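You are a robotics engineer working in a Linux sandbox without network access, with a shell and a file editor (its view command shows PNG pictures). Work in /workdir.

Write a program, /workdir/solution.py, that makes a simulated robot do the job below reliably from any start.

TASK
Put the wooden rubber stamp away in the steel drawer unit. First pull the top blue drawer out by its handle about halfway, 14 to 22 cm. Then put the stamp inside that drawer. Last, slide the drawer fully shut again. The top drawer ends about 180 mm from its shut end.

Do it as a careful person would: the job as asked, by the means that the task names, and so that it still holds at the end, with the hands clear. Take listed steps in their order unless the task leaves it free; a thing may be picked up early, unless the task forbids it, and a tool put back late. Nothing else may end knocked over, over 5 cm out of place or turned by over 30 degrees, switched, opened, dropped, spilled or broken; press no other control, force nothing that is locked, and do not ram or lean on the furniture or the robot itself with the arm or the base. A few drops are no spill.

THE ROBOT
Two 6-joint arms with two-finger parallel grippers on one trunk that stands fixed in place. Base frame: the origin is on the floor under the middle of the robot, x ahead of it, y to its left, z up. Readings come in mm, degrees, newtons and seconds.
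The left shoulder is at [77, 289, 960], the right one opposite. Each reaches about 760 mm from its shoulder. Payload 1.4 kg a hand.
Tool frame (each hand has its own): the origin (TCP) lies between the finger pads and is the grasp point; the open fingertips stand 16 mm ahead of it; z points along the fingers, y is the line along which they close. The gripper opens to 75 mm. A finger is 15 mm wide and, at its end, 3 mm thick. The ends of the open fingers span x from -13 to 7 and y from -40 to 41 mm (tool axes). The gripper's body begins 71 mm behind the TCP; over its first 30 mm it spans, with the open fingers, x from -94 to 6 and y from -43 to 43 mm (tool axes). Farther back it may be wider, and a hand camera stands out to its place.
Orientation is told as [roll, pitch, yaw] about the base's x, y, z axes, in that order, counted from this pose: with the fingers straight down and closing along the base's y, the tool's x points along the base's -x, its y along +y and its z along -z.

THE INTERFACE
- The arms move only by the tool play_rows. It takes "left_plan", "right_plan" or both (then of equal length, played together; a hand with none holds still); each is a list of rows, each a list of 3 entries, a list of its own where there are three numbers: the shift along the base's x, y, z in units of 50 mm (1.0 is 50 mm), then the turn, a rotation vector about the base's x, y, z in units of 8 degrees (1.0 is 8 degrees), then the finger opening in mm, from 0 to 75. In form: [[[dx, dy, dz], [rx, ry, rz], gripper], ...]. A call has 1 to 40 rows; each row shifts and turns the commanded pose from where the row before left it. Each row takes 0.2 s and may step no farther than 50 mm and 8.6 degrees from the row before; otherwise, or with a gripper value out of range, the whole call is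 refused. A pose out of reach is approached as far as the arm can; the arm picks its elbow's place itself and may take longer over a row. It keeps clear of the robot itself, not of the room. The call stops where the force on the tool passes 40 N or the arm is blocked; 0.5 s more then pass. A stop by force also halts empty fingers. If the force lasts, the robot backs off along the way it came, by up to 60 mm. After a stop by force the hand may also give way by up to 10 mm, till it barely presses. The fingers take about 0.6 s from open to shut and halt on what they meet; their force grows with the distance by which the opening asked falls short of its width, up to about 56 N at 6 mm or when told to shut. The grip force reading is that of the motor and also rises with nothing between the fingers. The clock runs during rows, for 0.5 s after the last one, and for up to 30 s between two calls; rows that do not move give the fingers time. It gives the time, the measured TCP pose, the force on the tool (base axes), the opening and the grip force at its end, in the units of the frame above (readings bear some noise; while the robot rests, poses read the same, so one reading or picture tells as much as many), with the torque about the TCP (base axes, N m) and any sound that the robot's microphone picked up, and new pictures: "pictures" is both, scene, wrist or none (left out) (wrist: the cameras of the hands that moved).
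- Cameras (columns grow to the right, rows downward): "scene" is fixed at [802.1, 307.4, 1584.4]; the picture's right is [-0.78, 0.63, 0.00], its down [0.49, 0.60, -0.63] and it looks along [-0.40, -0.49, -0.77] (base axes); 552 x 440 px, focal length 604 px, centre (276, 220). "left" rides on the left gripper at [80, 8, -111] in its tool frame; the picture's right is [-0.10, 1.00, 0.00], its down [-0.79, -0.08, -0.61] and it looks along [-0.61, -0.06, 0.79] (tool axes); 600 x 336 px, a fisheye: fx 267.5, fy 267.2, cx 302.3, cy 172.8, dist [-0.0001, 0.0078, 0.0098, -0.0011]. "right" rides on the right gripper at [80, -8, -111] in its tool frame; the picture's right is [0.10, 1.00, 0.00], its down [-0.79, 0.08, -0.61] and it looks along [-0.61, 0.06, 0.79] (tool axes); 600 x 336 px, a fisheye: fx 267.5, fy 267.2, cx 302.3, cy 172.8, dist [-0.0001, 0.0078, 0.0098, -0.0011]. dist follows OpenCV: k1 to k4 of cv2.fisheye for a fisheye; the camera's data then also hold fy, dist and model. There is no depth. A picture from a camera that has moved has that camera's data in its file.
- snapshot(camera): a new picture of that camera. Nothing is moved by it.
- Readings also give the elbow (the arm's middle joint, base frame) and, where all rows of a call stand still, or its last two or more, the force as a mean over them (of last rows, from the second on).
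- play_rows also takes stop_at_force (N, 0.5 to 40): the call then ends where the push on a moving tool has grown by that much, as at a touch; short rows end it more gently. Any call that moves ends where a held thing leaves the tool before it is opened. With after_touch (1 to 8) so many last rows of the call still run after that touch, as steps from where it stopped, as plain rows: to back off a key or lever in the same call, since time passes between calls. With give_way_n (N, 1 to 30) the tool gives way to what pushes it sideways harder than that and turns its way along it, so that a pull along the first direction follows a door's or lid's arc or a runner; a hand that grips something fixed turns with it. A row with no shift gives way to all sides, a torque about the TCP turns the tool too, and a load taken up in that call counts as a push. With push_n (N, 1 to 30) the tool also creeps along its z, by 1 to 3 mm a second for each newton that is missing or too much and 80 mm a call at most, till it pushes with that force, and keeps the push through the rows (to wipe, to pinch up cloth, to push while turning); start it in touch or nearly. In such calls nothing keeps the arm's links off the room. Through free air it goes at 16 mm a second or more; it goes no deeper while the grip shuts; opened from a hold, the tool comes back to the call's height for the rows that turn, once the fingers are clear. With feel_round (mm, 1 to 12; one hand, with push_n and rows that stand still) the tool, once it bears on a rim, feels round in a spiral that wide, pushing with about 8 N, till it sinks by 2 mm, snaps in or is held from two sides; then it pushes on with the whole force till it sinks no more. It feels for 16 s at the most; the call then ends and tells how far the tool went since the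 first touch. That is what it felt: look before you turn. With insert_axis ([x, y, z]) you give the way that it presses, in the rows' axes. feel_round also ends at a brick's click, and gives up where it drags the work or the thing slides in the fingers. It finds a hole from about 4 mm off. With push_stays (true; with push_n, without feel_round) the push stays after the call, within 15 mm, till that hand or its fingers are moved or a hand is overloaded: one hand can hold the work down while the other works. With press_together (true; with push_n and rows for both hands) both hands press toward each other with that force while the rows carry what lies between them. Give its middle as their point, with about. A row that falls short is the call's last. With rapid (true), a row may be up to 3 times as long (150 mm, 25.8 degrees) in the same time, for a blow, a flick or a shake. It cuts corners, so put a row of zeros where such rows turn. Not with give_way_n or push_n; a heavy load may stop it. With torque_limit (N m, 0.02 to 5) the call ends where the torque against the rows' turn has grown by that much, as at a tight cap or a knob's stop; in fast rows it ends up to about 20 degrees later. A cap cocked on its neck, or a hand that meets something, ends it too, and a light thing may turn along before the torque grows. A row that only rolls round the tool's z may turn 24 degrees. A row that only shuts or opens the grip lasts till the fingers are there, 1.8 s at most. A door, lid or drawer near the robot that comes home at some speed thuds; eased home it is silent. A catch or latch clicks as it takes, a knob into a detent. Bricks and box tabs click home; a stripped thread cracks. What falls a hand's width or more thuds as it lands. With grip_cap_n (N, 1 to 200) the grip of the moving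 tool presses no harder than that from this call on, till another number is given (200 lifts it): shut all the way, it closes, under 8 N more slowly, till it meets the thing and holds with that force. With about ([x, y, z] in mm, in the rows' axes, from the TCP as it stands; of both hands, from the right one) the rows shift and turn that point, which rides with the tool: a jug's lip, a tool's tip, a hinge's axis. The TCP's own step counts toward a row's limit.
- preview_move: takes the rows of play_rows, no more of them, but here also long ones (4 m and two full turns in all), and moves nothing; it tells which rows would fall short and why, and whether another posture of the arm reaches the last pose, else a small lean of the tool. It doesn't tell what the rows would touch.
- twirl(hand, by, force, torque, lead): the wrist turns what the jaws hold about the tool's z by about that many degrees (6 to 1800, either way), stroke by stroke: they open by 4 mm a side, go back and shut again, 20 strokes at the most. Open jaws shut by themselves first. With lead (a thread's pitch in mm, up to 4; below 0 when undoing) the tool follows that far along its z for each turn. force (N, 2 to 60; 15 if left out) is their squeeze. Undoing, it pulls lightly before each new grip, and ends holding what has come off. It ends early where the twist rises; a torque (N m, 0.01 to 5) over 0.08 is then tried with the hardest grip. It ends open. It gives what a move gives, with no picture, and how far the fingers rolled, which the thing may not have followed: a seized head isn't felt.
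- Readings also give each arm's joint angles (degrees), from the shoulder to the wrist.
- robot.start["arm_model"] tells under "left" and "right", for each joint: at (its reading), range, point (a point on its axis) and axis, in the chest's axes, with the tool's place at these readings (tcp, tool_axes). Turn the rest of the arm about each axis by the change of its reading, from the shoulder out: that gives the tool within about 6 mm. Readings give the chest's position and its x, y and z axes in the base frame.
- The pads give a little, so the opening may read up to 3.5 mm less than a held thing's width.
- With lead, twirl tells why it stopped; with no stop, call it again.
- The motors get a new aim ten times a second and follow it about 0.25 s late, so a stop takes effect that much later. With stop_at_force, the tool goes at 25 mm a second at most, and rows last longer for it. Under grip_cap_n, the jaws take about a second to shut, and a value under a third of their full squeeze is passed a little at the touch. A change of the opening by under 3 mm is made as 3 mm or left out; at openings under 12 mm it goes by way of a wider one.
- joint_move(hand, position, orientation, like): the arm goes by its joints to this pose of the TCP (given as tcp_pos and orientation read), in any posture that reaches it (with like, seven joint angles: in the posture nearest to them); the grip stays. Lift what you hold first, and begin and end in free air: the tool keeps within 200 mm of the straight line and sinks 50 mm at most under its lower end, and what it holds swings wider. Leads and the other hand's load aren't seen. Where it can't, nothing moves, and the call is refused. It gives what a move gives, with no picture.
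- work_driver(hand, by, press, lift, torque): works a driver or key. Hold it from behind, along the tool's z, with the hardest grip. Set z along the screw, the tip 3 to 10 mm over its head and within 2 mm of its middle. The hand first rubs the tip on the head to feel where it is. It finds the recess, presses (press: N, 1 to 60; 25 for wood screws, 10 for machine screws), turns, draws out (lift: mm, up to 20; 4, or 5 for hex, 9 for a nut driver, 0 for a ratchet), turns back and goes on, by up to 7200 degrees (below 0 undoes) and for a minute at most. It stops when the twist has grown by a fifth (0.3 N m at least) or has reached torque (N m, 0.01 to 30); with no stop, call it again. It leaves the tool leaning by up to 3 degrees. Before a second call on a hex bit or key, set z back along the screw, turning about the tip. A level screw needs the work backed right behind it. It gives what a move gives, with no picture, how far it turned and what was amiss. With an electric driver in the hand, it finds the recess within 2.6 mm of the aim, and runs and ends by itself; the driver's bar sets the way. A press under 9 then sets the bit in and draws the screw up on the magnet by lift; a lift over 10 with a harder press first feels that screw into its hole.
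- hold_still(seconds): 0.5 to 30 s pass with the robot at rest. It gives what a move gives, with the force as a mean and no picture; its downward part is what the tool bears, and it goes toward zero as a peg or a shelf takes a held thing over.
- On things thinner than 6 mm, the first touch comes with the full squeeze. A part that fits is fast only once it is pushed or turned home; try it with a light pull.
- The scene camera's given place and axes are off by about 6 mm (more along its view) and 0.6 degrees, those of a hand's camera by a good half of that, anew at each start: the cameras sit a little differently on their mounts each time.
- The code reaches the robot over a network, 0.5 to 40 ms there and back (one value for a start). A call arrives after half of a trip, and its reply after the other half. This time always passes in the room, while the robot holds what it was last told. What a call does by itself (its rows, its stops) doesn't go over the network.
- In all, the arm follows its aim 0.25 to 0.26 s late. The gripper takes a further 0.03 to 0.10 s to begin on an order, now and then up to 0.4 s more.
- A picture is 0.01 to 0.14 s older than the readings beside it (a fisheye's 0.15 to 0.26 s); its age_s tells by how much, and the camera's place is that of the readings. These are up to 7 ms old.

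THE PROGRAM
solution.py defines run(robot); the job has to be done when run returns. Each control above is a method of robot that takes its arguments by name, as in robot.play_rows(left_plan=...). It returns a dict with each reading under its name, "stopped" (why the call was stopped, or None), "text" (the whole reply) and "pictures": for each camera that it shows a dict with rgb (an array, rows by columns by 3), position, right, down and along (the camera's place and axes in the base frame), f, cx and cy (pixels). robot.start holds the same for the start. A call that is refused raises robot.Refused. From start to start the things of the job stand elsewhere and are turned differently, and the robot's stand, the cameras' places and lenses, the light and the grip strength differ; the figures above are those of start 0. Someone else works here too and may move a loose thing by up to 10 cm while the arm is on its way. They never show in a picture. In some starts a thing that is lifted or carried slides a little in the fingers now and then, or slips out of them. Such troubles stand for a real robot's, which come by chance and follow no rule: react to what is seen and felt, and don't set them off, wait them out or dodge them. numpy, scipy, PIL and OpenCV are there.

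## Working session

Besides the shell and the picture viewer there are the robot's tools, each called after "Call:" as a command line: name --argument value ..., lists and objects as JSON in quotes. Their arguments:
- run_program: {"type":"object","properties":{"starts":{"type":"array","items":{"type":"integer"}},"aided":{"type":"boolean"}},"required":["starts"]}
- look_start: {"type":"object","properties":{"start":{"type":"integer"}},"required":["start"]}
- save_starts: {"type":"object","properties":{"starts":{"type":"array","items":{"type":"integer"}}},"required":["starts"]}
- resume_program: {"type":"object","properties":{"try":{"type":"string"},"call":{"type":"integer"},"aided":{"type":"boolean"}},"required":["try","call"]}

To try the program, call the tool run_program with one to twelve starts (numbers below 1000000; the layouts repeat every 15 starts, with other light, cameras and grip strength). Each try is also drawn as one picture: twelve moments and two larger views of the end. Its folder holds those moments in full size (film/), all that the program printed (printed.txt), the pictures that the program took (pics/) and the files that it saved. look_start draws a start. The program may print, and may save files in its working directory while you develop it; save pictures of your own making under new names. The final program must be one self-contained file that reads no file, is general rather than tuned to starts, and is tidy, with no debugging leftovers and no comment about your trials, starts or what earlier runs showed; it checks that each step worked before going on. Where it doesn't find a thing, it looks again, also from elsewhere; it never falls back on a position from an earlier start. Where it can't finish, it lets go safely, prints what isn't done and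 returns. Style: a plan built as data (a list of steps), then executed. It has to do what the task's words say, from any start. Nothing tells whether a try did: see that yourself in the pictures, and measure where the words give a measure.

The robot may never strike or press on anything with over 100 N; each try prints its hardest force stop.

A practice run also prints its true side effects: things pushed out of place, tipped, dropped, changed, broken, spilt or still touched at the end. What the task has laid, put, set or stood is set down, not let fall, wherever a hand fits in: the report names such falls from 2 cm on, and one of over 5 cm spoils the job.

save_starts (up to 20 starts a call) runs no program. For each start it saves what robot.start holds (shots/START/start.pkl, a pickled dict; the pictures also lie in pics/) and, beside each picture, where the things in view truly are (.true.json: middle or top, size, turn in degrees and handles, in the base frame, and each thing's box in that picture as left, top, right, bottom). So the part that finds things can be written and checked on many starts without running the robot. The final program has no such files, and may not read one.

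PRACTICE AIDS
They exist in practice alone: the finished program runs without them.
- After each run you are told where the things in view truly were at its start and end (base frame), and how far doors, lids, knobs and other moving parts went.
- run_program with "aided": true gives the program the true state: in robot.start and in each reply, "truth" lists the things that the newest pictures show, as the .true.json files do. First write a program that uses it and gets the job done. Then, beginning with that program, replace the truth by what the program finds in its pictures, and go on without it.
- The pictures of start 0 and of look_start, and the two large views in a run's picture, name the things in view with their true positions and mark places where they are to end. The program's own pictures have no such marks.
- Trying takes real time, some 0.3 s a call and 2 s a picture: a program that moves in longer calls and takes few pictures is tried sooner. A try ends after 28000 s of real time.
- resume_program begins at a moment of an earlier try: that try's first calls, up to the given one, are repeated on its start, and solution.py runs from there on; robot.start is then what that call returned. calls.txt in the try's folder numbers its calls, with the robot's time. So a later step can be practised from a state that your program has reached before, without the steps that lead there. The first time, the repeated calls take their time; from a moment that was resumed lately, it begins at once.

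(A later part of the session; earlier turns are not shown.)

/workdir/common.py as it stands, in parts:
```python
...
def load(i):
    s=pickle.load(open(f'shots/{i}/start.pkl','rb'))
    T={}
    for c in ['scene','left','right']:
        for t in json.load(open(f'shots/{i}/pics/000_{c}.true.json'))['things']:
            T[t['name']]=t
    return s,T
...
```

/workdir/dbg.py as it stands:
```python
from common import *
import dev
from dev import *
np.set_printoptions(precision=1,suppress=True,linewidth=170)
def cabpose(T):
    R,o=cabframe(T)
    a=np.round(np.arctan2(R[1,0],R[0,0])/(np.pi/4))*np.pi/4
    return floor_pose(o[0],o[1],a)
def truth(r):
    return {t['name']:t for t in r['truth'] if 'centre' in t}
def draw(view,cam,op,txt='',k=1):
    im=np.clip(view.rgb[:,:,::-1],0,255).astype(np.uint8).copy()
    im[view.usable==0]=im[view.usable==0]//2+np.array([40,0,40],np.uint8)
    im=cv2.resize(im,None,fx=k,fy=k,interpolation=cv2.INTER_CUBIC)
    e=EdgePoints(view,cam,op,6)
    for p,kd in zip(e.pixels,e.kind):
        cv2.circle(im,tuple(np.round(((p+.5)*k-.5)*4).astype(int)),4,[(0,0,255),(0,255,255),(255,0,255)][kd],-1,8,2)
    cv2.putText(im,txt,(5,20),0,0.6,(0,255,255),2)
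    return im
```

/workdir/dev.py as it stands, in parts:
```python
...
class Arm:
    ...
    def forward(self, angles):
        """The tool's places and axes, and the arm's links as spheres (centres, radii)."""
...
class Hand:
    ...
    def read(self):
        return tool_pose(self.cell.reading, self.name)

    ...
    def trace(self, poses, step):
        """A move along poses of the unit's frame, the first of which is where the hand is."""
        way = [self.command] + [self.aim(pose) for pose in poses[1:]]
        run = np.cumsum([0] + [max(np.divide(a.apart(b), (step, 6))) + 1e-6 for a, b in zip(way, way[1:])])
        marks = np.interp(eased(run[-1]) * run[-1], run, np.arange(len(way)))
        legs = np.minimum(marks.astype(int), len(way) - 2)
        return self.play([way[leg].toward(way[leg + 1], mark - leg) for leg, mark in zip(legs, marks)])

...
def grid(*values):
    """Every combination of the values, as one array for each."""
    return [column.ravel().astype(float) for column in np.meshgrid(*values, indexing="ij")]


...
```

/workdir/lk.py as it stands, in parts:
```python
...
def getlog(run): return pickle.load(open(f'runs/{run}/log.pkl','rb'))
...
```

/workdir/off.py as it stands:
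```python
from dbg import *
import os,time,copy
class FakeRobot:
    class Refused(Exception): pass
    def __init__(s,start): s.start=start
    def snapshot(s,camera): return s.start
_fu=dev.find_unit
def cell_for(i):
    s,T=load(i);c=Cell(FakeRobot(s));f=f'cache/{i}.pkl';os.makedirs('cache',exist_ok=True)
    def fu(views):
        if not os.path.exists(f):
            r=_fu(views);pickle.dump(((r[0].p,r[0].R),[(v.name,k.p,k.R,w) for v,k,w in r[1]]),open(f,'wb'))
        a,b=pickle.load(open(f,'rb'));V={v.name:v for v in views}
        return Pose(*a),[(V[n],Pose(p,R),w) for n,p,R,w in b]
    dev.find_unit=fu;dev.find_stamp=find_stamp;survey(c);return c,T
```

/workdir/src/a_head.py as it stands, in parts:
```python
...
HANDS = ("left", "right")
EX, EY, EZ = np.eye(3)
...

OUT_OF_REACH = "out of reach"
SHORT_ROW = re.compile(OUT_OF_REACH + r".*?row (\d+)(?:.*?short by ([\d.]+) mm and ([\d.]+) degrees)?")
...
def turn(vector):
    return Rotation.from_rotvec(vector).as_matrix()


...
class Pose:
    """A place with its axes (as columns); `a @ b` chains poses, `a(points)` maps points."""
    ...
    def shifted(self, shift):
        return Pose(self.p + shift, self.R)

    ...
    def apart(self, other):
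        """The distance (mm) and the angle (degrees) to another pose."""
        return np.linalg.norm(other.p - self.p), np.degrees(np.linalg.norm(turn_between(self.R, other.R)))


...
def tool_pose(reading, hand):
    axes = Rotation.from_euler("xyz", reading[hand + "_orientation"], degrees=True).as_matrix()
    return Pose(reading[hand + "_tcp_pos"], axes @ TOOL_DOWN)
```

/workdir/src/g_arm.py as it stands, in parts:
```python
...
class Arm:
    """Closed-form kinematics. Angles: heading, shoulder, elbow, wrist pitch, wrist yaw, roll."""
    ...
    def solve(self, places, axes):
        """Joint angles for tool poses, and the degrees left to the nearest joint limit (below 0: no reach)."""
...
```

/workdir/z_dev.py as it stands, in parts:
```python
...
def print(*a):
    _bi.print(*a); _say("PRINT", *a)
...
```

```bash
cd /workdir && sed -n '/plan_pick/,$p' runs/016_start300000/trace.txt | cut -c1-200 | head -70; ls runs/023_start300021; tail -5 runs/023_start300021/trace.txt | cut -c1-200
```

```text
  plan_pick ['right', ('z', [-0.09, -0.33, -0.94], 'x', [0.24, 0.91, -0.34])] 0.2s
  route 0.0s
25 l t57.2 at [ 435.7 -318.3 1012.4] lag [-2.6 -2.1 -0.1] 0.4d F [-1.9 -5.   2.3] w 34.4 op None  
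  route 0.0s
26 r t61.1 at [-147.1  -80.2  878.9] lag [-0.8  0.3  7.5] 0.3d F [0.9 3.7 1.1] w 66.0 op None  
27 r t61.8 at [-147.2  -80.7  878.4] lag [-0.9 -0.1  7. ] 0.3d F [ 3.2  7.5 -1.5] w 66.0 op None  
  LOOK 28 True n51 s0.74 m0.82 op 181.9 true None shift [-9.3 15.5  6. ] twist [4.2 0.8 1.7] 0.9s
  STAMP right (array([-154.7, -110.8,  783.7]), 'standing', False, 0.89, 1.0) true None 0.3s
29 r t64.8 at [-149.5  -99.2  834.4] lag [ 0.9 -1.5  6.6] 0.5d F [-1.2 -2.7  1.2] w 66.0 op None  
30 r t65.5 at [-149.6  -99.8  834.3] lag [ 0.7 -2.1  6.5] 0.5d F [-0.6 -0.8  1.6] w 66.0 op None  
  LOOK 31 True n35 s0.63 m0.83 op 181.9 true None shift [-10.1  16.9   4.3] twist [4.3 0.9 1.9] 0.7s
  STAMP right (array([-154.8, -104.5,  787.2]), 'standing', False, 0.88, 1.0) true None 0.4s
32 r t67.9 at [-153.8 -101.   802.1] lag [1.5 0.4 4.2] 0.5d F [4.4 7.8 0.5] w 66.0 op None  
33 r t68.6 at [-153.8 -101.   802.2] lag [1.5 0.4 4.3] 0.5d F [4.2 8.2 0.6] w 66.0 op None  
  LOOK 34 True n26 s0.57 m0.78 op 181.9 true None shift [-11.6  17.5   2.2] twist [3.9 0.7 2.1] 1.0s
  FOLLOW [-155.4 -102.7  787. ] ov 0.91 in tool [-7.   1.  -8.4] tilt 1.6 true None 0.1s
35 r t70.4 at [-157.  -104.9  804.7] lag [-0.5 -2.   5.2] 0.8d F [ 4.4 10.  -0.4] w 66.0 op None  
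36 r t71.1 at [-156.9 -105.2  805.1] lag [-2.2 -3.8  5.7] 0.8d F [-2.1 -2.9  0.7] w 66.0 op None  
37 r t71.8 at [-151.5  -95.4  788.6] lag [  1.7   4.3 -10.5] 1.5d F [-4.  -8.9 -0.7] w 66.0 op None  
38 r t73.0 at [-157.6 -108.9  820. ] lag [-1.2 -1.7  5.3] 0.8d F [ 6.2 11.6 -0.5] w 66.0 op None  
39 r t74.3 at [-158.  -108.   818.1] lag [-1.5 -0.8  3.4] 0.4d F [-1.1 -2.3  1.2] w 0.0 op None  
40 r t75.8 at [-159.7 -109.3  866.7] lag [-1.7 -1.3  6.7] 1.3d F [ 4.5 10.6 -1. ] w 0.0 op None  
  STAMP scene (array([-143.1,  -88.2,  783.6]), 'standing', False, 0.92, 1.0) true None 0.6s
  plan_pick ['right', ('z', [-0.09, -0.33, -0.94], 'x', [0.24, 0.91, -0.34])] 0.2s
  route 2.9s
42 r t82.4 at [-136.3  -63.8  869. ] lag [-0.1 -1.5 -2.4] 0.3d F [ -4.9 -10.1   0.8] w 0.0 op None  
43 r t83.7 at [-138.2  -64.7  872.9] lag [-2.  -2.4  1.5] 0.3d F [-1.7 -3.   0.7] w 66.0 op None  
44 r t84.4 at [-138.2  -64.7  872.9] lag [-2.  -2.4  1.5] 0.3d F [-0.6 -3.5  0. ] w 66.0 op None  
  LOOK 45 True n47 s0.70 m0.84 op 181.9 true None shift [-7.7 17.1  4.4] twist [3.5 1.  1.8] 0.8s
  STAMP right (array([-144. ,  -90.3,  783.7]), 'standing', False, 0.92, 1.0) true None 0.6s
46 r t87.3 at [-138.2  -72.   837.2] lag [0.4 2.9 3.9] 0.3d F [2.7 6.1 0.3] w 66.0 op None  
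47 r t88.0 at [-141.   -79.1  835.4] lag [-0.6  0.1  4. ] 0.7d F [3.8 8.4 0.5] w 66.0 op None  
48 r t88.7 at [-141.2  -79.1  835.6] lag [-0.8  0.   4.2] 0.8d F [3.7 7.5 0. ] w 66.0 op None  
  LOOK 49 True n42 s0.70 m0.86 op 181.9 true None shift [-8.7 17.4  2.1] twist [3.1 0.8 2. ] 0.8s
  STAMP right (array([-142.8,  -85.1,  785.1]), 'standing', False, 0.9, 1.0) true None 0.3s
50 r t91.3 at [-142.7  -84.   805.9] lag [-1.  -0.   7.8] 0.9d F [3.2 6.6 1.3] w 66.0 op None  
51 r t92.0 at [-143.   -83.8  805.4] lag [-1.4  0.2  7.3] 0.8d F [2.6 4.4 1. ] w 66.0 op None  
  LOOK 52 True n28 s0.59 m0.89 op 181.9 true None shift [-9.9 17.1 -0.9] twist [2.5 0.5 1.9] 0.6s
  FOLLOW [-141.6  -85.5  784.3] ov 0.91 in tool [-3.2  3.2 -4.2] tilt 1.4 true None 0.1s
53 r t93.4 at [-142.9  -82.4  799.9] lag [-2.5  2.8  5.3] 0.6d F [ 3.4  7.8 -0.5] w 66.0 op None  
54 r t94.1 at [-140.6  -86.7  799.9] lag [-1.5  0.7  3.9] 0.8d F [3.9 8.3 0.1] w 66.0 op None  
55 r t95.2 at [-141.1  -86.9  799.8] lag [-2.   0.5  3.8] 0.7d F [0.5 3.9 0.2] w 28.3 op None  
56 r t96.5 at [-138.7  -82.8  811.7] lag [  0.3   4.6 -13.2] 1.5d F [ 0.8  0.1 -2.3] w 28.3 op None  
57 r t97.4 at [-141.9  -89.8  837.5] lag [-0.5  0.8 -1.5] 0.1d F [ 1.2  3.3 -0.8] w 28.3 op None  
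58 r t98.1 at [-140.5  -86.   827.2] lag [ 0.3  2.3 -4.7] 1.0d F [-3.5 -6.   0.5] w 28.3 op None  
59 r t98.8 at [-140.4  -86.   827. ] lag [ 0.3  2.3 -4.9] 1.0d F [-2.3 -5.1 -0.9] w 28.3 op None  
  LOOK 60 True n51 s0.76 m0.85 op 181.9 true None shift [-7.6 14.8 -4.5] twist [2.  0.3 2.4] 0.5s
  FOLLOW [-134.7  -88.1  806.5] ov 0.93 in tool [-2.5  3.3 -5.9] tilt 2.0 true None 0.0s
  plan_set_down [(array([ 42. , 118.7, 600.8]), 'z', [0.09, -0.34, -0.94], 'x', [-0.24, 0.9, -0.35]), 1.32, 1.4] 0.1s
  plan_carry 30 0.0s
61 r t103.6 at [ 40.5 121.1 826.9] lag [-1.4  2.4 -3. ] 1.1d F [-1.8 -4.6 -0.6] w 28.3 op None  
62 r t104.3 at [ 40.6 121.1 826.8] lag [-1.4  2.3 -3.1] 1.1d F [-1.6 -2.4 -1.4] w 28.3 op None  
  LOOK 63 True n60 s0.64 m0.64 op 181.9 true None shift [-16.4  16.1  -4.6] twist [2.  1.1 2.7] 1.2s
  FOLLOW [ 33.  124.4 809.8] ov 0.86 in tool [-2.6  2.5 -5.9] tilt 2.7 true None 0.0s
64 r t107.7 at [ 41.9 115.7 755.7] lag [-1.5 -0.7  1.8] 0.2d F [-0.7  0.3  1.5] w 28.3 op None  
65 r t108.4 at [ 43.7 118.9 752.4] lag [0.3 0.1 2.3] 0.2d F [-0.9  0.4  2.4] w 28.3 op None  
66 r t109.1 at [ 43.8 119.  752.4] lag [0.4 0.2 2.3] 0.2d F [-0.8  1.   2.5] w 28.3 op None  
  LOOK 67 True n101 s0.85 m0.65 op 181.9 true None shift [-20.   16.2  -2.4] twist [2.5 1.3 3.1] 0.6s
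  FOLLOW [ 42.1 120.2 737.5] ov 0.84 in tool [-3.   2.6 -5.3] tilt 1.8 true None 0.0s
68 r t111.9 at [ 40.5 122.9 680.2] lag [-1.2  4.4  1.7] 0.4d F [-0.4  3.3  2.9] w 28.3 op None  
69 r t112.6 at [ 40.7 122.9 680.2] lag [-0.9  4.4  1.7] 0.4d F [0.4 2.8 2.8] w 28.3 op None  
  LOOK 70 True n74 s0.79 m0.63 op 181.9 true None shift [-19.7  13.8  -1.8] twist [2.6 1.9 3. ] 1.0s
  FOLLOW [ 42.4 121.8 663.2] ov 0.82 in tool [-2.8  2.6 -5.1] tilt 2.3 true None 0.0s
71 r t115.4 at [ 42.3 116.9 624.4] lag [-0.5  2.5  0.2] 0.6d F [-0.3  0.9  5.1] w 28.3 op None  
72 r t116.1 at [ 42.4 116.9 618.6] lag [-0.4  2.5  1. ] 0.6d F [-0.9 -0.2  1.3] w 28.3 op None  
73 r t117.2 at [ 42.5 116.1 614.3] lag [-0.3  1.8  0.7] 0.7d F [-0.3  1.4  3.1] w 28.3 op None  
74 r t118.3 at [ 42.5 117.1 610.1] lag [-0.3  2.7  0.5] 0.6d F [-0.2  0.9  2.3] w 28.3 op None  
75 r t119.4 at [ 42.  116.6 607.2] lag [-0.8  2.3  1.6] 0.7d F [1.2 0.2 2.7] w 28.3 op None  
76 r t120.5 at [ 43.1 117.  602.9] lag [0.2 2.6 1.3] 0.6d F [-0.7  1.3  2.3] w 28.3 op None  
77 r t121.6 at [ 42.5 116.6 598.6] lag [-0.3  2.2  1. ] 0.6d F [-1.1  0.   3.1] w 28.3 op None  
calls.txt
film
film.png
pics
printed.txt
solution.pytail: cannot open 'runs/023_start300021/trace.txt' for reading: No such file or directory
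```

```bash
cd /workdir && cat sim.py | head -120; cat lk.py | head -40
```

```text
from off import *
import sys
class Sim:
    class Refused(Exception): pass
    def __init__(s,cell,stamp):
        s.c=cell;s.start=cell.reading;s.cmd={h:tool_pose(s.start,h) for h in HANDS};s.w={h:75. for h in HANDS};s.op=0.;s.stamp=stamp;s.held=None;s.bar=None
        s.t=0;s.calls=0;s.worst={};s.phase='';s.maxop=0;s.boxes=cell.clutter.boxes();s.log=[]
    def note(s,k,v,info):
        k=(s.phase,k)
        if k not in s.worst or v<s.worst[k][0]: s.worst[k]=(v,info)
    def play_rows(s,**k):
        h=[x for x in HANDS if x+'_plan' in k][0];H=s.c.hands[HANDS.index(h)];U=s.c.unit;s.calls+=1;s.t+=.5
        for sh,ro,w in k[h+'_plan']:
            assert np.linalg.norm(sh)<=1 and np.linalg.norm(ro)*8<=8.6,(sh,ro)
            p=s.cmd[h]=Pose(s.cmd[h].p+50*np.array(sh),turn(np.radians(8*np.array(ro)))@s.cmd[h].R);s.t+=.2
            t=U.inverse()@p;bar=t.inverse()((s.op,t.p[1],BAR_Z));near=abs(bar[2])<22 and abs(t.p[1])<90
            if w==0 and s.w[h]>0 and s.bar is None and s.held is None:
                if near and abs(bar[1])<s.w[h]/2: s.bar=h
                elif np.linalg.norm(s.stamp.pose.p-t.p)<12: s.held=(h,t.inverse()@s.stamp.pose)
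            if w>0 and s.bar==h: s.bar=None
            if w>0 and s.held and s.held[0]==h:
                s.held=None;s.stamp=s.stamp._replace(in_drawer=s.stamp.pose.p[2]<700)
            s.w[h]=w
            if s.bar==h: s.w[h]=11.5;s.op=max(0,t.p[0]-4)
            elif near and w==34 and abs(bar[1])<40 and t.p[0]>s.op: s.op=max(s.op,t.p[0]-16)
            elif near and w==0 and abs(bar[1])<40:
                s.op=max(0,min(s.op,t.p[0]-4))
                if t.p[0]<4: t=t.shifted((4-t.p[0])*EX)
            if s.held and s.held[0]==h:
                s.w[h]=28;q=t@s.held[1];lo=q(STAMP_POINTS)[:,2].min()
                if lo<FLOOR_Z: t=t.shifted((FLOOR_Z-lo)*EZ);q=t@s.held[1]
                s.stamp=s.stamp._replace(pose=q)
            s.maxop=max(s.maxop,s.op);s.at=getattr(s,'at',dict(s.cmd));s.at[h]=p=U@t
            q,sl=H.arm.solve(p.p,p.R);s.note('joint',float(sl),h)
            P,_,ra=H.spheres(q,s.w[h]);real=U.inverse()(P)
            s.note('stand',(stand_distance(P)-ra).min(),h)
            O=s.c.partner(H);a,_,d=O.spheres(O.angles(),O.width);s.note('other',((cdist(P,a)-d).min(1)-ra).min(),h)
            n=len(ra)-(3 if H.held is not None else 0)
            for nm,bx in (('unit',unit_boxes(s.op)+well_walls(s.op)),('things',s.boxes)):
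                D=np.array([box_distance(real[:n],*b)-ra[:n] for b in bx]);i=np.unravel_index(D.argmin(),D.shape);s.note(nm,D.min(),(int(i[0]),int(i[1]),t.p.round().tolist()))
        r=dict(s.start);r['stopped']=None;r['text']=''
        for g in HANDS:
            p=s.at[g];r[g+'_tcp_pos']=p.p;r[g+'_orientation']=Rotation.from_matrix(p.R@TOOL_DOWN).as_euler('xyz',degrees=True);r[g+'_width']=s.w[g]
        s.log.append((s.phase,h,round(s.t,1),t.p.round().tolist()))
        return r
def floor_add(f,*a):
    P=plane_grid(f.us,f.vs);f.seen[:]=True
    for v in (44,-42,-129): f.marks[np.abs(np.hypot(P[...,0]+140,P[...,1]-v)-28)<8]=.65
    f.marks[(P[...,0]<-215)&(P[...,1]<40)&(P[...,1]>-150)]=.5
def simulate(i,move=(0,0),rest='standing',yaw=None,verbose=False,inside=None,c=None):
    c=c or cell_for(i)[0];st=c.stamp
    R=st.pose.R if yaw is None else turn_deg(EZ,yaw)@dict(RESTS)[rest]
    p=st.pose.p+(*move,0);p[2]=TOP_Z-(STAMP_POINTS@R.T)[:,2].min()
    st=st._replace(pose=Pose(p,R),rest=rest);c.stamp=st
    for h in c.hands: h.shift=np.zeros(3);h.twist=np.eye(3)
    S=Sim(c,st);c.robot=S
    def look(hand,slide=0.,enough=None):
        if slide: c.opening=S.op
        return None,hand.pose()@c.lenses[hand.name].mount,True
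    c.look=look;c.look_for_stamp=lambda:S.stamp;dev.find_stamp=lambda *a:S.stamp;dev.follow_stamp=lambda v,cam,g:(g,.9);DrawerFloor.add=floor_add
    ok=True;t0=time.time()
    for st_,ph in zip(dev.PLAN[1:],('open','stow','shut','park')):
        S.phase=ph
        if inside is not None and ph=='stow':
            p=np.array([*inside,FLOOR_Z-(STAMP_POINTS@R.T)[:,2].min()]);S.stamp=st._replace(pose=Pose(p,R),in_drawer=True)
        attempt(c,ph,st_.act)
        if not attempt(c,ph,st_.check): ok=False;break
    bad={k:(round(float(v[0])),v[1]) for k,v in S.worst.items() if v[0]<{'joint':4,'stand':15,'other':30,'unit':11,'things':14}[k[1]]}
    print(i,np.round(move),rest,yaw,'OK' if ok else 'FAIL '+ph,'op %.0f'%S.maxop,'t %.0f'%S.t,'cpu %.0f'%(time.time()-t0),S.stamp.pose.p.round(),bad,flush=True)
    if verbose:
        for l in S.log:print(l)
    return S
if __name__=='__main__':
    for i in map(int,sys.argv[1:]): simulate(i)
from dbg import *
import sys
def getlog(run): return pickle.load(open(f'runs/{run}/log.pkl','rb'))
def view_at(L,k):
    j=k
    while L[j][0]=='snapshot': j-=1
    return View({**L[j][2],'pictures':L[k][2]['pictures']},L[k][1]['camera'])
def show(run,ks,wood=False):
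    L,E=getlog(run);ims=[]
    for k in ks:
        v=view_at(L,k);e=[e for e in E if e[0]=='look' and e[1]==k]
        if e:
            e=e[0];cam=Pose(e[3],e[4]);im=draw(v,cam,e[5],f'{run} {k}')
            for s in E:
                if s[0]=='stamp' and s[1]==k and s[3] is not None:
                    for part in (KNOB,NECK,BLOCK,LABEL):
                        cv2.polylines(im,[cv2.convexHull(v.pixels(cam,Pose(*s[3])(part)).astype(np.int32))],True,(0,255,0),1)
        else: im=np.clip(v.rgb[:,:,::-1],0,255).astype(np.uint8)
        ims.append(im)
        if wood: ims.append(cv2.cvtColor((wood_share(v)*255).astype(np.uint8),cv2.COLOR_GRAY2BGR))
    return ims
if __name__=='__main__':
    ims=[]
    for a in sys.argv[1:]:
        run,ks=a.split(':');w=ks.endswith('w');ims+=show(run,map(int,ks.rstrip('w').split(',')),w)
    cv2.imwrite('t.png',mont(ims,2 if len(ims)<=8 else 3))
```

```bash
cd /workdir && cat runs/023_start300021/printed.txt; tail -3 runs/023_start300021/calls.txt | cut -c1-200; cat src/g_arm.py; cat > q31.py <<'E'
from lk import *
import sys
run=sys.argv[1];L,E=getlog(run)
a0,a1=int(sys.argv[2]),int(sys.argv[3])
cmd={h:tool_pose(L[0][2],h) for h in HANDS};arm={h:Arm(L[0][2],h) for h in HANDS}
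np.set_printoptions(precision=2,suppress=True,linewidth=200)
prev={}
for k,(n,a,r) in enumerate(L):
    if n!='play_rows': continue
    h='left' if 'left_plan' in a else 'right'
    for sh,ro,w in a[h+'_plan']:
        cmd[h]=Pose(cmd[h].p+50*np.array(sh),turn(np.radians(8*np.array(ro)))@cmd[h].R)
    rd=tool_pose(r,h)
    if r['stopped']: cmd[h]=rd
    qc=np.degrees(arm[h].solve(cmd[h].p,cmd[h].R)[0]);qr=np.degrees(arm[h].solve(rd.p,rd.R)[0])
    if a0<=k<=a1 and h in prev: print(k,h[0],len(a[h+'_plan']),'dcmd',qc-prev[h][0],'dread',qr-prev[h][1],'lag',qr-qc)
    prev[h]=(qc,qr)
E
OMP_NUM_THREADS=1 python q31.py 016_start300000 26 60
```

```text
[164.9] [213.0, 70.7, 625.3] [-3.9, 11.6, -95.1] [0.5, 2.9, 0.9] [-0.08, -0.06, -0.04] 0.0 None []
[165.0] [214.6, 72.6, 631.2] [-3.6, 11.7, -94.9] [-0.3, -2.5, -3.6] [-0.06, -0.03, 0.06] 0.2 None []
[165.0] [215.2, 73.4, 638.0] [-3.3, 11.5, -95.0] [2.3, -3.1, -6.9] [0.06, -0.12, -0.02] 0.8 None []
[164.8] [216.5, 74.1, 653.3] [-3.0, 11.3, -95.0] [0.9, -2.3, -3.6] [-0.08, 0.01, 0.01] 0.1 None []
[164.8] [216.6, 77.3, 663.6] [-3.2, 11.6, -94.9] [1.2, -3.6, -5.0] [-0.09, -0.03, 0.0] 0.0 None []
[164.8] [217.1, 78.5, 674.8] [-3.2, 11.6, -94.8] [0.4, -3.6, -3.4] [-0.02, 0.01, 0.04] 0.1 None []
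31 48.5 s play_rows
32 49.2 s play_rows
33 50.0 s play_rows
# ---------------------------------------------------------------- the arms

class Arm:
    """Closed-form kinematics. Angles: heading, shoulder, elbow, wrist pitch, wrist yaw, roll."""

    def __init__(self, start, hand):
        model = start["arm_model"][hand]
        chest = Pose(start["chest position"], np.array(start["chest axes"]).T)
        base, shoulder, _, elbow, wrist, on_yaw, on_roll = chest(model["point"])
        tool = chest @ Pose(model["tcp"], np.array(model["tool_axes"]).T)
        yaw_axis = chest.R @ model["axis"][5]
        centre = on_roll + tool.R[:, 2] * ((on_yaw - on_roll) @ tool.R[:, 2])
        centre = on_yaw + yaw_axis * ((centre - on_yaw) @ yaw_axis)
        self.base = np.array([base[0], base[1], shoulder[2]])
        self.lead = np.linalg.norm((shoulder - base)[:2])
        self.upper, self.fore, self.neck = (np.linalg.norm(link) for link in
                                            (elbow - shoulder, wrist - elbow, centre - wrist))
        self.crank = np.radians(model["at"][3]) - np.arccos(unit(elbow - shoulder) @ unit(wrist - elbow))
        self.centre = tool.inverse()(centre)
        limits = np.radians(model["range"])[[0, 1, 3, 4, 5, 6]]
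        limits[0] = np.radians((-140, 140))
        limits[2, 0] = self.crank
        limits[4] -= limits[4].mean()
        self.limits = limits

    def solve(self, places, axes):
        """Joint angles for tool poses, and the degrees left to the nearest joint limit (below 0: no reach)."""
        centre = places + axes @ self.centre - self.base
        heading = np.arctan2(centre[..., 1], centre[..., 0])
        ahead, aside = self._plane(heading)
        x, z = axes[..., 0], axes[..., 2]
        pitch = np.arctan2((z * ahead).sum(-1), z[..., 2]) % (2 * np.pi)
        out = (centre * ahead).sum(-1) - self.lead - self.neck * np.sin(pitch)
        up = centre[..., 2] - self.neck * np.cos(pitch)
        cosine = (out ** 2 + up ** 2 - self.upper ** 2 - self.fore ** 2) / (2 * self.upper * self.fore)
        bend = np.arccos(np.clip(cosine, -1, 1))
        shoulder = np.arctan2(out, up) - np.arctan2(self.fore * np.sin(bend), self.upper + self.fore * np.cos(bend))
        elbow = bend + self.crank
        crest = self._along(ahead, pitch - np.pi / 2)
        angles = np.stack([heading, shoulder, elbow, pitch - shoulder - elbow,
                           np.arcsin(np.clip((z * aside).sum(-1), -1, 1)),
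                           np.arctan2(-(x * np.cross(z, crest)).sum(-1), -(x * crest).sum(-1))], -1)
        return angles, np.where(cosine < 1, self.slack(angles), -90 * cosine)

    def slack(self, angles):
        room = np.degrees(np.minimum(angles - self.limits[:, 0], self.limits[:, 1] - angles))
        return (room * (1, 1, 0.5, 1, 1, 1)).min(-1)

    @staticmethod
    def _plane(heading):
        ahead = np.stack([np.cos(heading), np.sin(heading), 0 * heading], -1)
        return ahead, np.cross(EZ, ahead)

    @staticmethod
    def _along(ahead, angle):
        return np.sin(angle)[..., None] * ahead + np.cos(angle)[..., None] * EZ

    def forward(self, angles):
        """The tool's places and axes, and the arm's links as spheres (centres, radii)."""
        heading, shoulder, elbow, wrist, yaw, roll = np.moveaxis(angles, -1, 0)
        ahead, aside = self._plane(heading)
        at_shoulder = self.base + self.lead * ahead
        at_elbow = at_shoulder + self.upper * self._along(ahead, shoulder)
        at_wrist = at_elbow + self.fore * self._along(ahead, shoulder + elbow - self.crank)
        pitch = shoulder + elbow + wrist
        neck, crest = self._along(ahead, pitch), self._along(ahead, pitch - np.pi / 2)
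        centre = at_wrist + self.neck * neck
        z = np.cos(yaw)[..., None] * neck + np.sin(yaw)[..., None] * aside
        x = -np.cos(roll)[..., None] * crest - np.sin(roll)[..., None] * np.cross(z, crest)
        axes = np.stack([x, np.cross(z, x), z], -1)
        forearm = at_elbow + 60 * self._along(ahead, shoulder + elbow - np.pi / 2)
        links = [(at_shoulder + share * (at_elbow - at_shoulder), 28) for share in (0.45, 0.7)]
        links += [(forearm + share * (at_wrist - forearm), 28) for share in (0.2, 0.4, 0.6, 0.8)]
        links += [(at_elbow, 42), (forearm, 40), (at_wrist, 38)]
        links += [(at_wrist + side * aside + out * ahead, 14) for side in (-24, 24) for out in (-20, 20)]
        links += [(centre + crest * out, 31) for out in (45, 66)]
        links += [(centre + 84 * crest + down * neck + side * aside, 14)
                  for down, side in ((0, -20), (17, -11), (17, 11), (0, 20))]
        links += [(centre + z * down, 30) for down in (-22, 0, 25, 50, 68)]
        return (centre - axes @ self.centre, axes,
                np.stack([link[0] for link in links], -2), np.array([link[1] for link in links], float))


def gripper_spheres(width, held=None):
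    """The gripper, its camera and a held stamp as spheres in the tool frame (centres, radii)."""
    parts = [(90, 0, -116, 19), (60, 0, -116, 7), (30, 0, -116, 7)]
    for side in (1, -1):
        parts += [(x, side * (width / 2 + 18), -62, 8) for x in (3, -28, -56, -84)]
        parts += [(-30, side * (width / 2 + 8), -35, 7), (-3, side * (width / 2 + 2), 0, 7)]
        parts += [(x, side * 36, z, 7) for x in (0, -44, -87) for z in (-78, -94)]
    if held is not None:
        parts += [(*held((x, 0, -48)), 15) for x in (-19, 0, 19)]
    parts = np.array(parts, float)
    return parts[:, :3], parts[:, 3]


def row(start, end, width):
    """The row of play_rows that leads from one pose to another."""
    return [((end.p - start.p) / 50).tolist(), (np.degrees(turn_between(start.R, end.R)) / 8).tolist(), width]


def eased(rows):
    """Shares of a way, one for each row, that begin and end gently; `rows` is its length at full speed."""
    ramp = [speed for speed in (0.35, 0.7) if rows > 2 * speed + 0.5]
    speeds = np.array(ramp + [1.0] * max(int(np.ceil(rows - 2 * sum(ramp))), 0 if ramp else 1) + ramp[::-1])
    return np.cumsum(speeds) / speeds.sum()


26 r 17 dcmd [ 51.64  53.55 -41.93 -19.63  -0.52  -6.32] dread [ 51.25  52.61 -42.81 -18.78  -0.36  -6.21] lag [-0.15 -0.31 -1.11  1.26  0.16  0.15]
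27 r 1 dcmd [0. 0. 0. 0. 0. 0.] dread [ 0.    0.16 -0.18  0.02 -0.    0.  ] lag [-0.14 -0.15 -1.29  1.28  0.16  0.15]
29 r 6 dcmd [-1.51  8.64 -6.11 -2.84  5.77 -0.8 ] dread [-1.12  8.37 -5.43 -3.46  5.18 -0.63] lag [ 0.25 -0.42 -0.62  0.66 -0.43  0.33]
30 r 1 dcmd [0. 0. 0. 0. 0. 0.] dread [ 0.    0.08 -0.11 -0.06  0.05 -0.08] lag [ 0.25 -0.34 -0.73  0.59 -0.38  0.24]
32 r 4 dcmd [-0.2   3.82 -0.97 -2.89  0.14  0.03] dread [-0.19  3.33  0.43 -3.47 -0.04 -0.  ] lag [ 0.27 -0.83  0.68  0.02 -0.56  0.21]
33 r 1 dcmd [0. 0. 0. 0. 0. 0.] dread [ 0.   -0.01 -0.01  0.02  0.    0.  ] lag [ 0.27 -0.83  0.67  0.04 -0.56  0.21]
35 r 1 dcmd [ 0.27  1.   -2.87  2.12 -0.57  0.26] dread [ 0.02  1.1  -3.12  1.62  0.04  0.04] lag [ 0.02 -0.73  0.42 -0.46  0.05 -0.01]
36 r 1 dcmd [ 0.1  -0.88  1.73 -0.86 -0.04  0.09] dread [ 0.02  0.11 -0.3   0.19 -0.01  0.02] lag [-0.05  0.25 -1.62  0.59  0.08 -0.08]
37 r 1 dcmd [ 0.08 -0.91  1.86 -0.96 -0.03  0.07] dread [ 0.11  0.1   3.1  -0.89 -0.12 -0.01] lag [-0.02  1.25 -0.38  0.66 -0.01 -0.17]
38 r 3 dcmd [ 0.02  3.18 -9.81  6.64 -0.01  0.01] dread [ 0.01  1.21 -9.06  5.53  0.01  0.03] lag [-0.03 -0.71  0.38 -0.44  0.01 -0.15]
39 r 2 dcmd [0. 0. 0. 0. 0. 0.] dread [-0.11  0.6  -0.84  0.66  0.16 -0.04] lag [-0.14 -0.11 -0.46  0.22  0.16 -0.18]
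40 r 5 dcmd [ -0.14   3.56 -17.38  13.46   0.16  -0.18] dread [ -0.1    0.15 -11.08   9.63   0.04  -0.11] lag [-0.1  -3.53  5.84 -3.61  0.04 -0.11]
42 r 11 dcmd [  0.07 -23.49  42.14 -18.29  -0.14   0.12] dread [  0.18 -19.19  35.41 -14.33  -0.06   0.43] lag [ 0.    0.77 -0.89  0.35  0.12  0.19]
43 r 2 dcmd [0. 0. 0. 0. 0. 0.] dread [-0.11 -0.14 -0.55  0.28 -0.11 -0.08] lag [-0.1   0.63 -1.44  0.63  0.01  0.12]
44 r 1 dcmd [0. 0. 0. 0. 0. 0.] dread [0. 0. 0. 0. 0. 0.] lag [-0.1   0.63 -1.44  0.63  0.01  0.12]
46 r 5 dcmd [-0.1   6.37 -2.5  -3.37  0.24 -0.34] dread [-0.12  4.54  0.29 -4.29  0.26 -0.32] lag [-0.12 -1.19  1.35 -0.29  0.03  0.14]
47 r 1 dcmd [ 0.01  1.53 -2.43  0.9  -0.    0.01] dread [ 0.05  1.65 -2.54  0.28 -0.01 -0.02] lag [-0.08 -1.07  1.24 -0.91  0.03  0.11]
48 r 1 dcmd [0. 0. 0. 0. 0. 0.] dread [-0.02 -0.08  0.13 -0.15  0.02 -0.02] lag [-0.1  -1.15  1.37 -1.06  0.05  0.1 ]
50 r 5 dcmd [ 0.33  3.67  0.13 -3.59 -0.51  0.42] dread [ 0.27  3.34 -0.02 -3.15 -0.25  0.05] lag [-0.17 -1.48  1.22 -0.61  0.31 -0.27]
51 r 1 dcmd [0. 0. 0. 0. 0. 0.] dread [-0.04  0.14 -0.18  0.14  0.   -0.04] lag [-0.21 -1.34  1.04 -0.47  0.31 -0.31]
53 r 1 dcmd [ 0.43  0.61 -1.17  1.06 -0.55  0.1 ] dread [ 0.14  0.47 -0.49  0.79 -0.31  0.  ] lag [-0.49 -1.48  1.72 -0.74  0.55 -0.41]
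54 r 1 dcmd [ 0.24  0.37 -1.05  0.67 -0.09  0.22] dread [ 0.42  0.81 -1.53  0.61 -0.07  0.2 ] lag [-0.32 -1.04  1.24 -0.81  0.57 -0.43]
55 r 2 dcmd [0. 0. 0. 0. 0. 0.] dread [ 0.    0.1  -0.17  0.04 -0.18  0.19] lag [-0.32 -0.94  1.07 -0.76  0.39 -0.24]
56 r 4 dcmd [-0.09 -2.5  -1.71  3.57  0.3  -0.03] dread [ 0.08 -0.32 -2.44  4.26 -0.1   0.  ] lag [-0.15  1.25  0.34 -0.07 -0.01 -0.21]
57 r 2 dcmd [-0.09  0.89 -4.91  4.03  0.03 -0.08] dread [-0.02 -0.34 -4.98  3.92  0.11 -0.05] lag [-0.09  0.03  0.27 -0.18  0.06 -0.18]
58 r 1 dcmd [-0.04 -0.66  2.87 -2.21  0.02 -0.04] dread [-0.02  0.19  1.8  -1.09 -0.03  0.03] lag [-0.07  0.88 -0.81  0.94  0.01 -0.11]
59 r 1 dcmd [0. 0. 0. 0. 0. 0.] dread [ 0.   -0.03  0.1  -0.07 -0.    0.  ] lag [-0.06  0.85 -0.71  0.87  0.01 -0.11]
```

```bash
cd /workdir && cat > q32.py <<'E'
from lk import *
import sys,glob,os
rows=[]
for d in sorted(glob.glob('runs/016*')+glob.glob('runs/022*')+glob.glob('runs/015*')):
    run=os.path.basename(d)
    try: L,E=getlog(run)
    except Exception: continue
    cmd={h:tool_pose(L[0][2],h) for h in HANDS};arm={h:Arm(L[0][2],h) for h in HANDS}
    prev={}
    tr=open(d+'/trace.txt').read().split('\n');phase={};ph='start'
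    for l in tr:
        m=re.match(r'  (plan_\w+)',l)
        if m: ph=m[1]
        m=re.match(r'(\d+) [lr] t',l)
        if m: phase[int(m[1])]=ph
    for k,(n,a,r) in enumerate(L):
        if n!='play_rows': continue
        h='left' if 'left_plan' in a else 'right'
        way=[cmd[h]]
        for sh,ro,w in a[h+'_plan']:
            cmd[h]=Pose(cmd[h].p+50*np.array(sh),turn(np.radians(8*np.array(ro)))@cmd[h].R);way.append(cmd[h])
        rd=tool_pose(r,h)
        if r['stopped'] or 'out of reach' in r['text']: cmd[h]=rd;prev.pop(h,None);continue
        qc=np.degrees(arm[h].solve(cmd[h].p,cmd[h].R)[0]);qr=np.degrees(arm[h].solve(rd.p,rd.R)[0])
        if h in prev: rows.append(dict(run=run,k=k,h=h,ph=phase.get(k),n=len(way)-1,dc=qc-prev[h][0],dr=qr-prev[h][1],lag=qr-qc,lag0=prev[h][1]-prev[h][0],q=qr,dp=way[-1].apart(way[0])[0],dread=rd.p-prev[h][2],dcmd=way[-1].p-way[0].p))
        prev[h]=(qc,qr,rd.p)
pickle.dump(rows,open('jl.pkl','wb'))
import matplotlib;matplotlib.use('Agg');import matplotlib.pyplot as P
f,ax=P.subplots(2,3,figsize=(15,9))
R=[r for r in rows if r['ph']=='plan_pick' and 0<r['dp']<60]
for j,x in enumerate(ax.ravel()):
    x.scatter([r['dc'][j]-r['lag0'][j] for r in R],[r['lag'][j] for r in R],s=8,c=[r['h']=='left' for r in R],cmap='coolwarm');x.set_xlim(-6,6);x.set_ylim(-2.5,2.5);x.grid();x.set_title(str(j))
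f.savefig('t.png',dpi=80)
E
OMP_NUM_THREADS=1 python q32.py
```

```text
Traceback (most recent call last):
  File "/workdir/q32.py", line 28, in <module>
    import matplotlib;matplotlib.use('Agg');import matplotlib.pyplot as P
    ^^^^^^^^^^^^^^^^^
ModuleNotFoundError: No module named 'matplotlib'
```

```bash
cd /workdir && cat > q33.py <<'E'
import pickle,numpy as np
rows=pickle.load(open('jl.pkl','rb'))
R=[r for r in rows if r['ph']=='plan_pick' and 0<r['dp']<60]
print(len(R))
edges=[-30,-4,-2,-1.2,-.7,-.3,0,.3,.7,1.2,2,4,30]
for j in range(6):
    x=np.array([r['dc'][j]-r['lag0'][j] for r in R]);y=np.array([r['lag'][j] for r in R]);m=np.array([r['dr'][j] for r in R])
    print('joint',j)
    for a,b in zip(edges,edges[1:]):
        s=(x>a)&(x<=b)
        if s.sum()>2: print('   pull %5.1f..%5.1f n%3d lag %5.2f +-%.2f  moved %5.2f +-%.2f'%(a,b,s.sum(),y[s].mean(),y[s].std(),m[s].mean(),m[s].std()))
E
python q33.py
```

```text
230
joint 0
   pull  -4.0.. -2.0 n  3 lag  0.16 +-0.14  moved -2.22 +-0.21
   pull  -2.0.. -1.2 n 12 lag  0.20 +-0.06  moved -1.19 +-0.15
   pull  -1.2.. -0.7 n 17 lag  0.34 +-0.22  moved -0.53 +-0.29
   pull  -0.7.. -0.3 n 20 lag  0.26 +-0.15  moved -0.19 +-0.16
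   pull  -0.3..  0.0 n 69 lag  0.09 +-0.08  moved -0.03 +-0.09
   pull   0.0..  0.3 n 67 lag -0.09 +-0.11  moved  0.02 +-0.10
   pull   0.3..  0.7 n 24 lag -0.25 +-0.12  moved  0.22 +-0.15
   pull   0.7..  1.2 n 10 lag -0.27 +-0.13  moved  0.65 +-0.21
   pull   1.2..  2.0 n  4 lag -0.14 +-0.11  moved  1.44 +-0.13
   pull   2.0..  4.0 n  3 lag -0.21 +-0.04  moved  1.92 +-0.08
joint 1
   pull -30.0.. -4.0 n  4 lag  0.68 +-0.11  moved -8.07 +-6.42
   pull  -4.0.. -2.0 n 11 lag  1.32 +-0.23  moved -1.35 +-0.42
   pull  -2.0.. -1.2 n 23 lag  1.13 +-0.35  moved -0.49 +-0.47
   pull  -1.2.. -0.7 n 18 lag  0.84 +-0.25  moved -0.13 +-0.23
   pull  -0.7.. -0.3 n 16 lag  0.57 +-0.35  moved  0.05 +-0.24
   pull  -0.3..  0.0 n 10 lag  0.18 +-0.17  moved  0.07 +-0.16
   pull   0.0..  0.3 n 18 lag -0.24 +-0.14  moved -0.09 +-0.12
   pull   0.3..  0.7 n 15 lag -0.48 +-0.21  moved  0.04 +-0.19
   pull   0.7..  1.2 n 10 lag -0.63 +-0.20  moved  0.28 +-0.20
   pull   1.2..  2.0 n 16 lag -1.01 +-0.75  moved  0.61 +-0.79
   pull   2.0..  4.0 n 22 lag -1.12 +-1.21  moved  1.97 +-1.31
   pull   4.0.. 30.0 n 67 lag -2.74 +-2.88  moved  4.91 +-3.43
joint 2
   pull -30.0.. -4.0 n 78 lag  4.02 +-5.33  moved -5.20 +-3.88
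   pull  -4.0.. -2.0 n 31 lag  0.86 +-1.54  moved -2.03 +-1.79
   pull  -2.0.. -1.2 n 22 lag  0.55 +-0.39  moved -1.08 +-0.42
   pull  -1.2.. -0.7 n 16 lag  0.99 +-1.74  moved  0.01 +-1.78
   pull  -0.7.. -0.3 n  8 lag  0.33 +-0.20  moved -0.20 +-0.19
   pull  -0.3..  0.0 n  9 lag  0.47 +-0.87  moved  0.27 +-0.86
   pull   0.0..  0.3 n  5 lag  0.13 +-0.41  moved  0.24 +-0.51
   pull   0.3..  0.7 n  7 lag -0.46 +-0.09  moved -0.01 +-0.07
   pull   0.7..  1.2 n  5 lag  0.19 +-0.37  moved  1.05 +-0.34
   pull   1.2..  2.0 n 13 lag -0.30 +-0.47  moved  1.32 +-0.58
   pull   2.0..  4.0 n 16 lag -0.20 +-0.68  moved  2.75 +-0.78
   pull   4.0.. 30.0 n 19 lag -0.45 +-0.39  moved  5.96 +-1.68
joint 3
   pull -30.0.. -4.0 n 46 lag  0.21 +-0.64  moved -6.85 +-2.53
   pull  -4.0.. -2.0 n 18 lag  0.18 +-0.56  moved -2.61 +-0.91
   pull  -2.0.. -1.2 n 10 lag  0.31 +-0.28  moved -1.25 +-0.24
   pull  -1.2.. -0.7 n  9 lag -0.10 +-1.01  moved -0.95 +-1.03
   pull  -0.7.. -0.3 n 11 lag  0.09 +-0.53  moved -0.40 +-0.53
   pull  -0.3..  0.0 n  5 lag -0.52 +-1.29  moved -0.74 +-1.29
   pull   0.0..  0.3 n  9 lag -0.05 +-0.31  moved  0.12 +-0.30
   pull   0.3..  0.7 n 13 lag -0.41 +-0.42  moved  0.13 +-0.48
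   pull   0.7..  1.2 n 10 lag -0.65 +-1.02  moved  0.41 +-1.05
   pull   1.2..  2.0 n 15 lag -0.71 +-0.52  moved  0.80 +-0.59
   pull   2.0..  4.0 n 32 lag -1.02 +-1.36  moved  1.93 +-1.51
   pull   4.0.. 30.0 n 52 lag -1.26 +-2.16  moved  5.33 +-2.21
joint 4
   pull -30.0.. -4.0 n  7 lag  3.71 +-1.32  moved -3.41 +-6.69
   pull  -4.0.. -2.0 n 10 lag  3.51 +-1.09  moved -0.11 +-0.62
   pull  -2.0.. -1.2 n  3 lag  0.39 +-0.11  moved -1.03 +-0.12
   pull  -1.2.. -0.7 n 12 lag  0.31 +-0.16  moved -0.57 +-0.21
   pull  -0.7.. -0.3 n 28 lag  0.34 +-0.11  moved -0.09 +-0.13
   pull  -0.3..  0.0 n 63 lag  0.10 +-0.11  moved -0.01 +-0.05
   pull   0.0..  0.3 n 62 lag -0.06 +-0.08  moved  0.03 +-0.07
   pull   0.3..  0.7 n 19 lag -0.29 +-0.15  moved  0.15 +-0.19
   pull   0.7..  1.2 n  4 lag -0.34 +-0.12  moved  0.55 +-0.15
   pull   1.2..  2.0 n  4 lag -0.28 +-0.08  moved  1.24 +-0.19
   pull   2.0..  4.0 n  4 lag -1.36 +-1.45  moved  1.80 +-1.17
   pull   4.0.. 30.0 n 14 lag -3.66 +-1.72  moved  1.27 +-2.05
joint 5
   pull  -4.0.. -2.0 n  6 lag  0.70 +-0.54  moved -1.87 +-0.14
   pull  -2.0.. -1.2 n 10 lag  0.24 +-0.20  moved -1.20 +-0.19
   pull  -1.2.. -0.7 n 21 lag  0.52 +-0.38  moved -0.45 +-0.39
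   pull  -0.7.. -0.3 n 27 lag  0.23 +-0.11  moved -0.24 +-0.18
   pull  -0.3..  0.0 n 66 lag  0.10 +-0.08  moved -0.02 +-0.06
   pull   0.0..  0.3 n 57 lag -0.10 +-0.11  moved  0.03 +-0.09
   pull   0.3..  0.7 n 26 lag -0.35 +-0.15  moved  0.13 +-0.12
   pull   0.7..  1.2 n  8 lag -0.39 +-0.28  moved  0.42 +-0.30
   pull   1.2..  2.0 n  3 lag -0.82 +-0.33  moved  0.71 +-0.38
   pull   2.0..  4.0 n  3 lag -0.40 +-0.16  moved  2.11 +-0.56
```

```bash
cd /workdir && cat > q34.py <<'E'
from lk import *
rows=pickle.load(open('jl.pkl','rb'))
L,E=getlog('016_start300000');arm=Arm(L[0][2],'right')
Q=[np.radians(r['q']) for r in rows if r['ph'] in('plan_pick','plan_pull','plan_push') and 0<r['dp']<20]
rng=np.random.default_rng(0)
FK=lambda q:Pose(*arm.forward(q)[:2]); IK=lambda p:arm.solve(p.p,p.R)[0]
class J:
    def __init__(s,q,seed):
        s.r=np.random.default_rng(seed)
        s.d=np.radians((.27,1.1,.55,.5,.33,.35))*s.r.uniform(.65,1.35,6);s.b=np.radians((0,.1,.1,-.2,0,0))+s.d*s.r.normal(size=6)*.2
        s.q=q.copy();s.c=q+s.d*s.r.uniform(-1,1,6);s.command=FK(s.c);s.n=0
    def go(s,p):
        s.n+=1;s.command=p;s.c=IK(p);pull=s.c+s.b-s.q;d=s.d*(1+.18*s.r.normal(size=6))*np.where(np.abs(pull)>np.radians(4),.75,1)
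        s.q=np.where(np.abs(pull)>d,s.c+s.b-np.sign(pull)*d,s.q)+s.d*.1*s.r.normal(size=6)
    def read(s): return FK(s.q)
def old(h,goal,tol):
    for _ in range(4):
        read=h.read();distance,degrees=read.apart(goal)
        if distance<tol and degrees<2: return
        lead=h.command.p-read.p-.2*(goal.p-read.p)*(distance<12);lead*=min(1,11/(np.linalg.norm(lead)+1e-9))
        h.go(Pose(goal.p+lead,goal.R))
def mk(fr,th,hi,grow=0,n=4):
    F=np.radians((.27,1.1,.55,.5,.33,.35))*fr
    def new(h,goal,tol):
        wanted=IK(goal)
        for i in range(n):
            read=h.read();distance,degrees=read.apart(goal)
            if distance<tol+grow*i and degrees<2: return
            actual,commanded=IK(read),IK(h.command);way=np.sign(wanted-actual)
            lead=way*np.clip(way*(commanded-actual),F,hi*F)
            h.go(FK(np.where(np.abs(wanted-actual)>th,wanted+lead,commanded)))
    return new
for name,f in [('old',old)]+[(f'{fr} {th} {hi} {g}',mk(fr,np.radians(th),hi,g)) for fr in (.5,.65,.8) for th in (.1,.2) for hi in (2.5,) for g in (0,.5)]:
    out=[]
    for dz in (0,36):
        er=[];ns=[];rng=np.random.default_rng(1)
        for i,q in enumerate(Q*2):
            h=J(q,i);goal=h.read().shifted(rng.normal(size=3)*3-dz*EZ)
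            if arm.solve(goal.p,goal.R)[1]<3: continue
            f(h,goal,2.5);er.append(h.read().apart(goal)[0]);ns.append(h.n)
        out+=[np.round(np.percentile(er,(50,90,99,100)),1),round(np.mean(ns),2)]
    print(name,*out)
E
OMP_NUM_THREADS=1 python q34.py
```

```text
old [ 1.9  4.6 15.2 21.9] 2.55 [ 2.   5.2 11.8 21.8] 3.11
0.5 0.1 2.5 0 [1.7 2.5 5.5 9.4] 1.72 [1.6 2.5 6.1 8.8] 2.06
0.5 0.1 2.5 0.5 [1.9 2.9 4.9 8. ] 1.45 [1.9 3.  4.6 7.9] 1.73
0.5 0.2 2.5 0 [1.8 2.5 5.6 9.5] 1.76 [1.7 2.5 5.9 8.9] 2.12
0.5 0.2 2.5 0.5 [2.  2.9 5.  8.1] 1.47 [2.  3.1 5.4 8. ] 1.74
0.65 0.1 2.5 0 [ 1.6  2.4  5.2 10.7] 1.61 [1.6 2.4 5.2 7.9] 1.98
0.65 0.1 2.5 0.5 [ 1.8  2.9  3.9 10.7] 1.37 [1.8 2.9 4.  6.5] 1.66
0.65 0.2 2.5 0 [1.7 2.4 5.5 9.8] 1.66 [1.7 2.4 4.6 7.9] 2.01
0.65 0.2 2.5 0.5 [1.9 2.8 4.3 9.8] 1.4 [1.9 2.9 4.  7. ] 1.68
0.8 0.1 2.5 0 [1.6 2.4 5.5 9.2] 1.56 [1.6 2.4 5.4 7.9] 1.96
0.8 0.1 2.5 0.5 [1.8 2.7 4.5 8. ] 1.34 [1.8 2.9 4.7 7.5] 1.68
0.8 0.2 2.5 0 [1.7 2.4 5.2 7.5] 1.6 [1.7 2.5 5.  7.4] 2.03
0.8 0.2 2.5 0.5 [1.9 2.8 3.9 7.5] 1.37 [1.9 3.  4.3 7.4] 1.69
```

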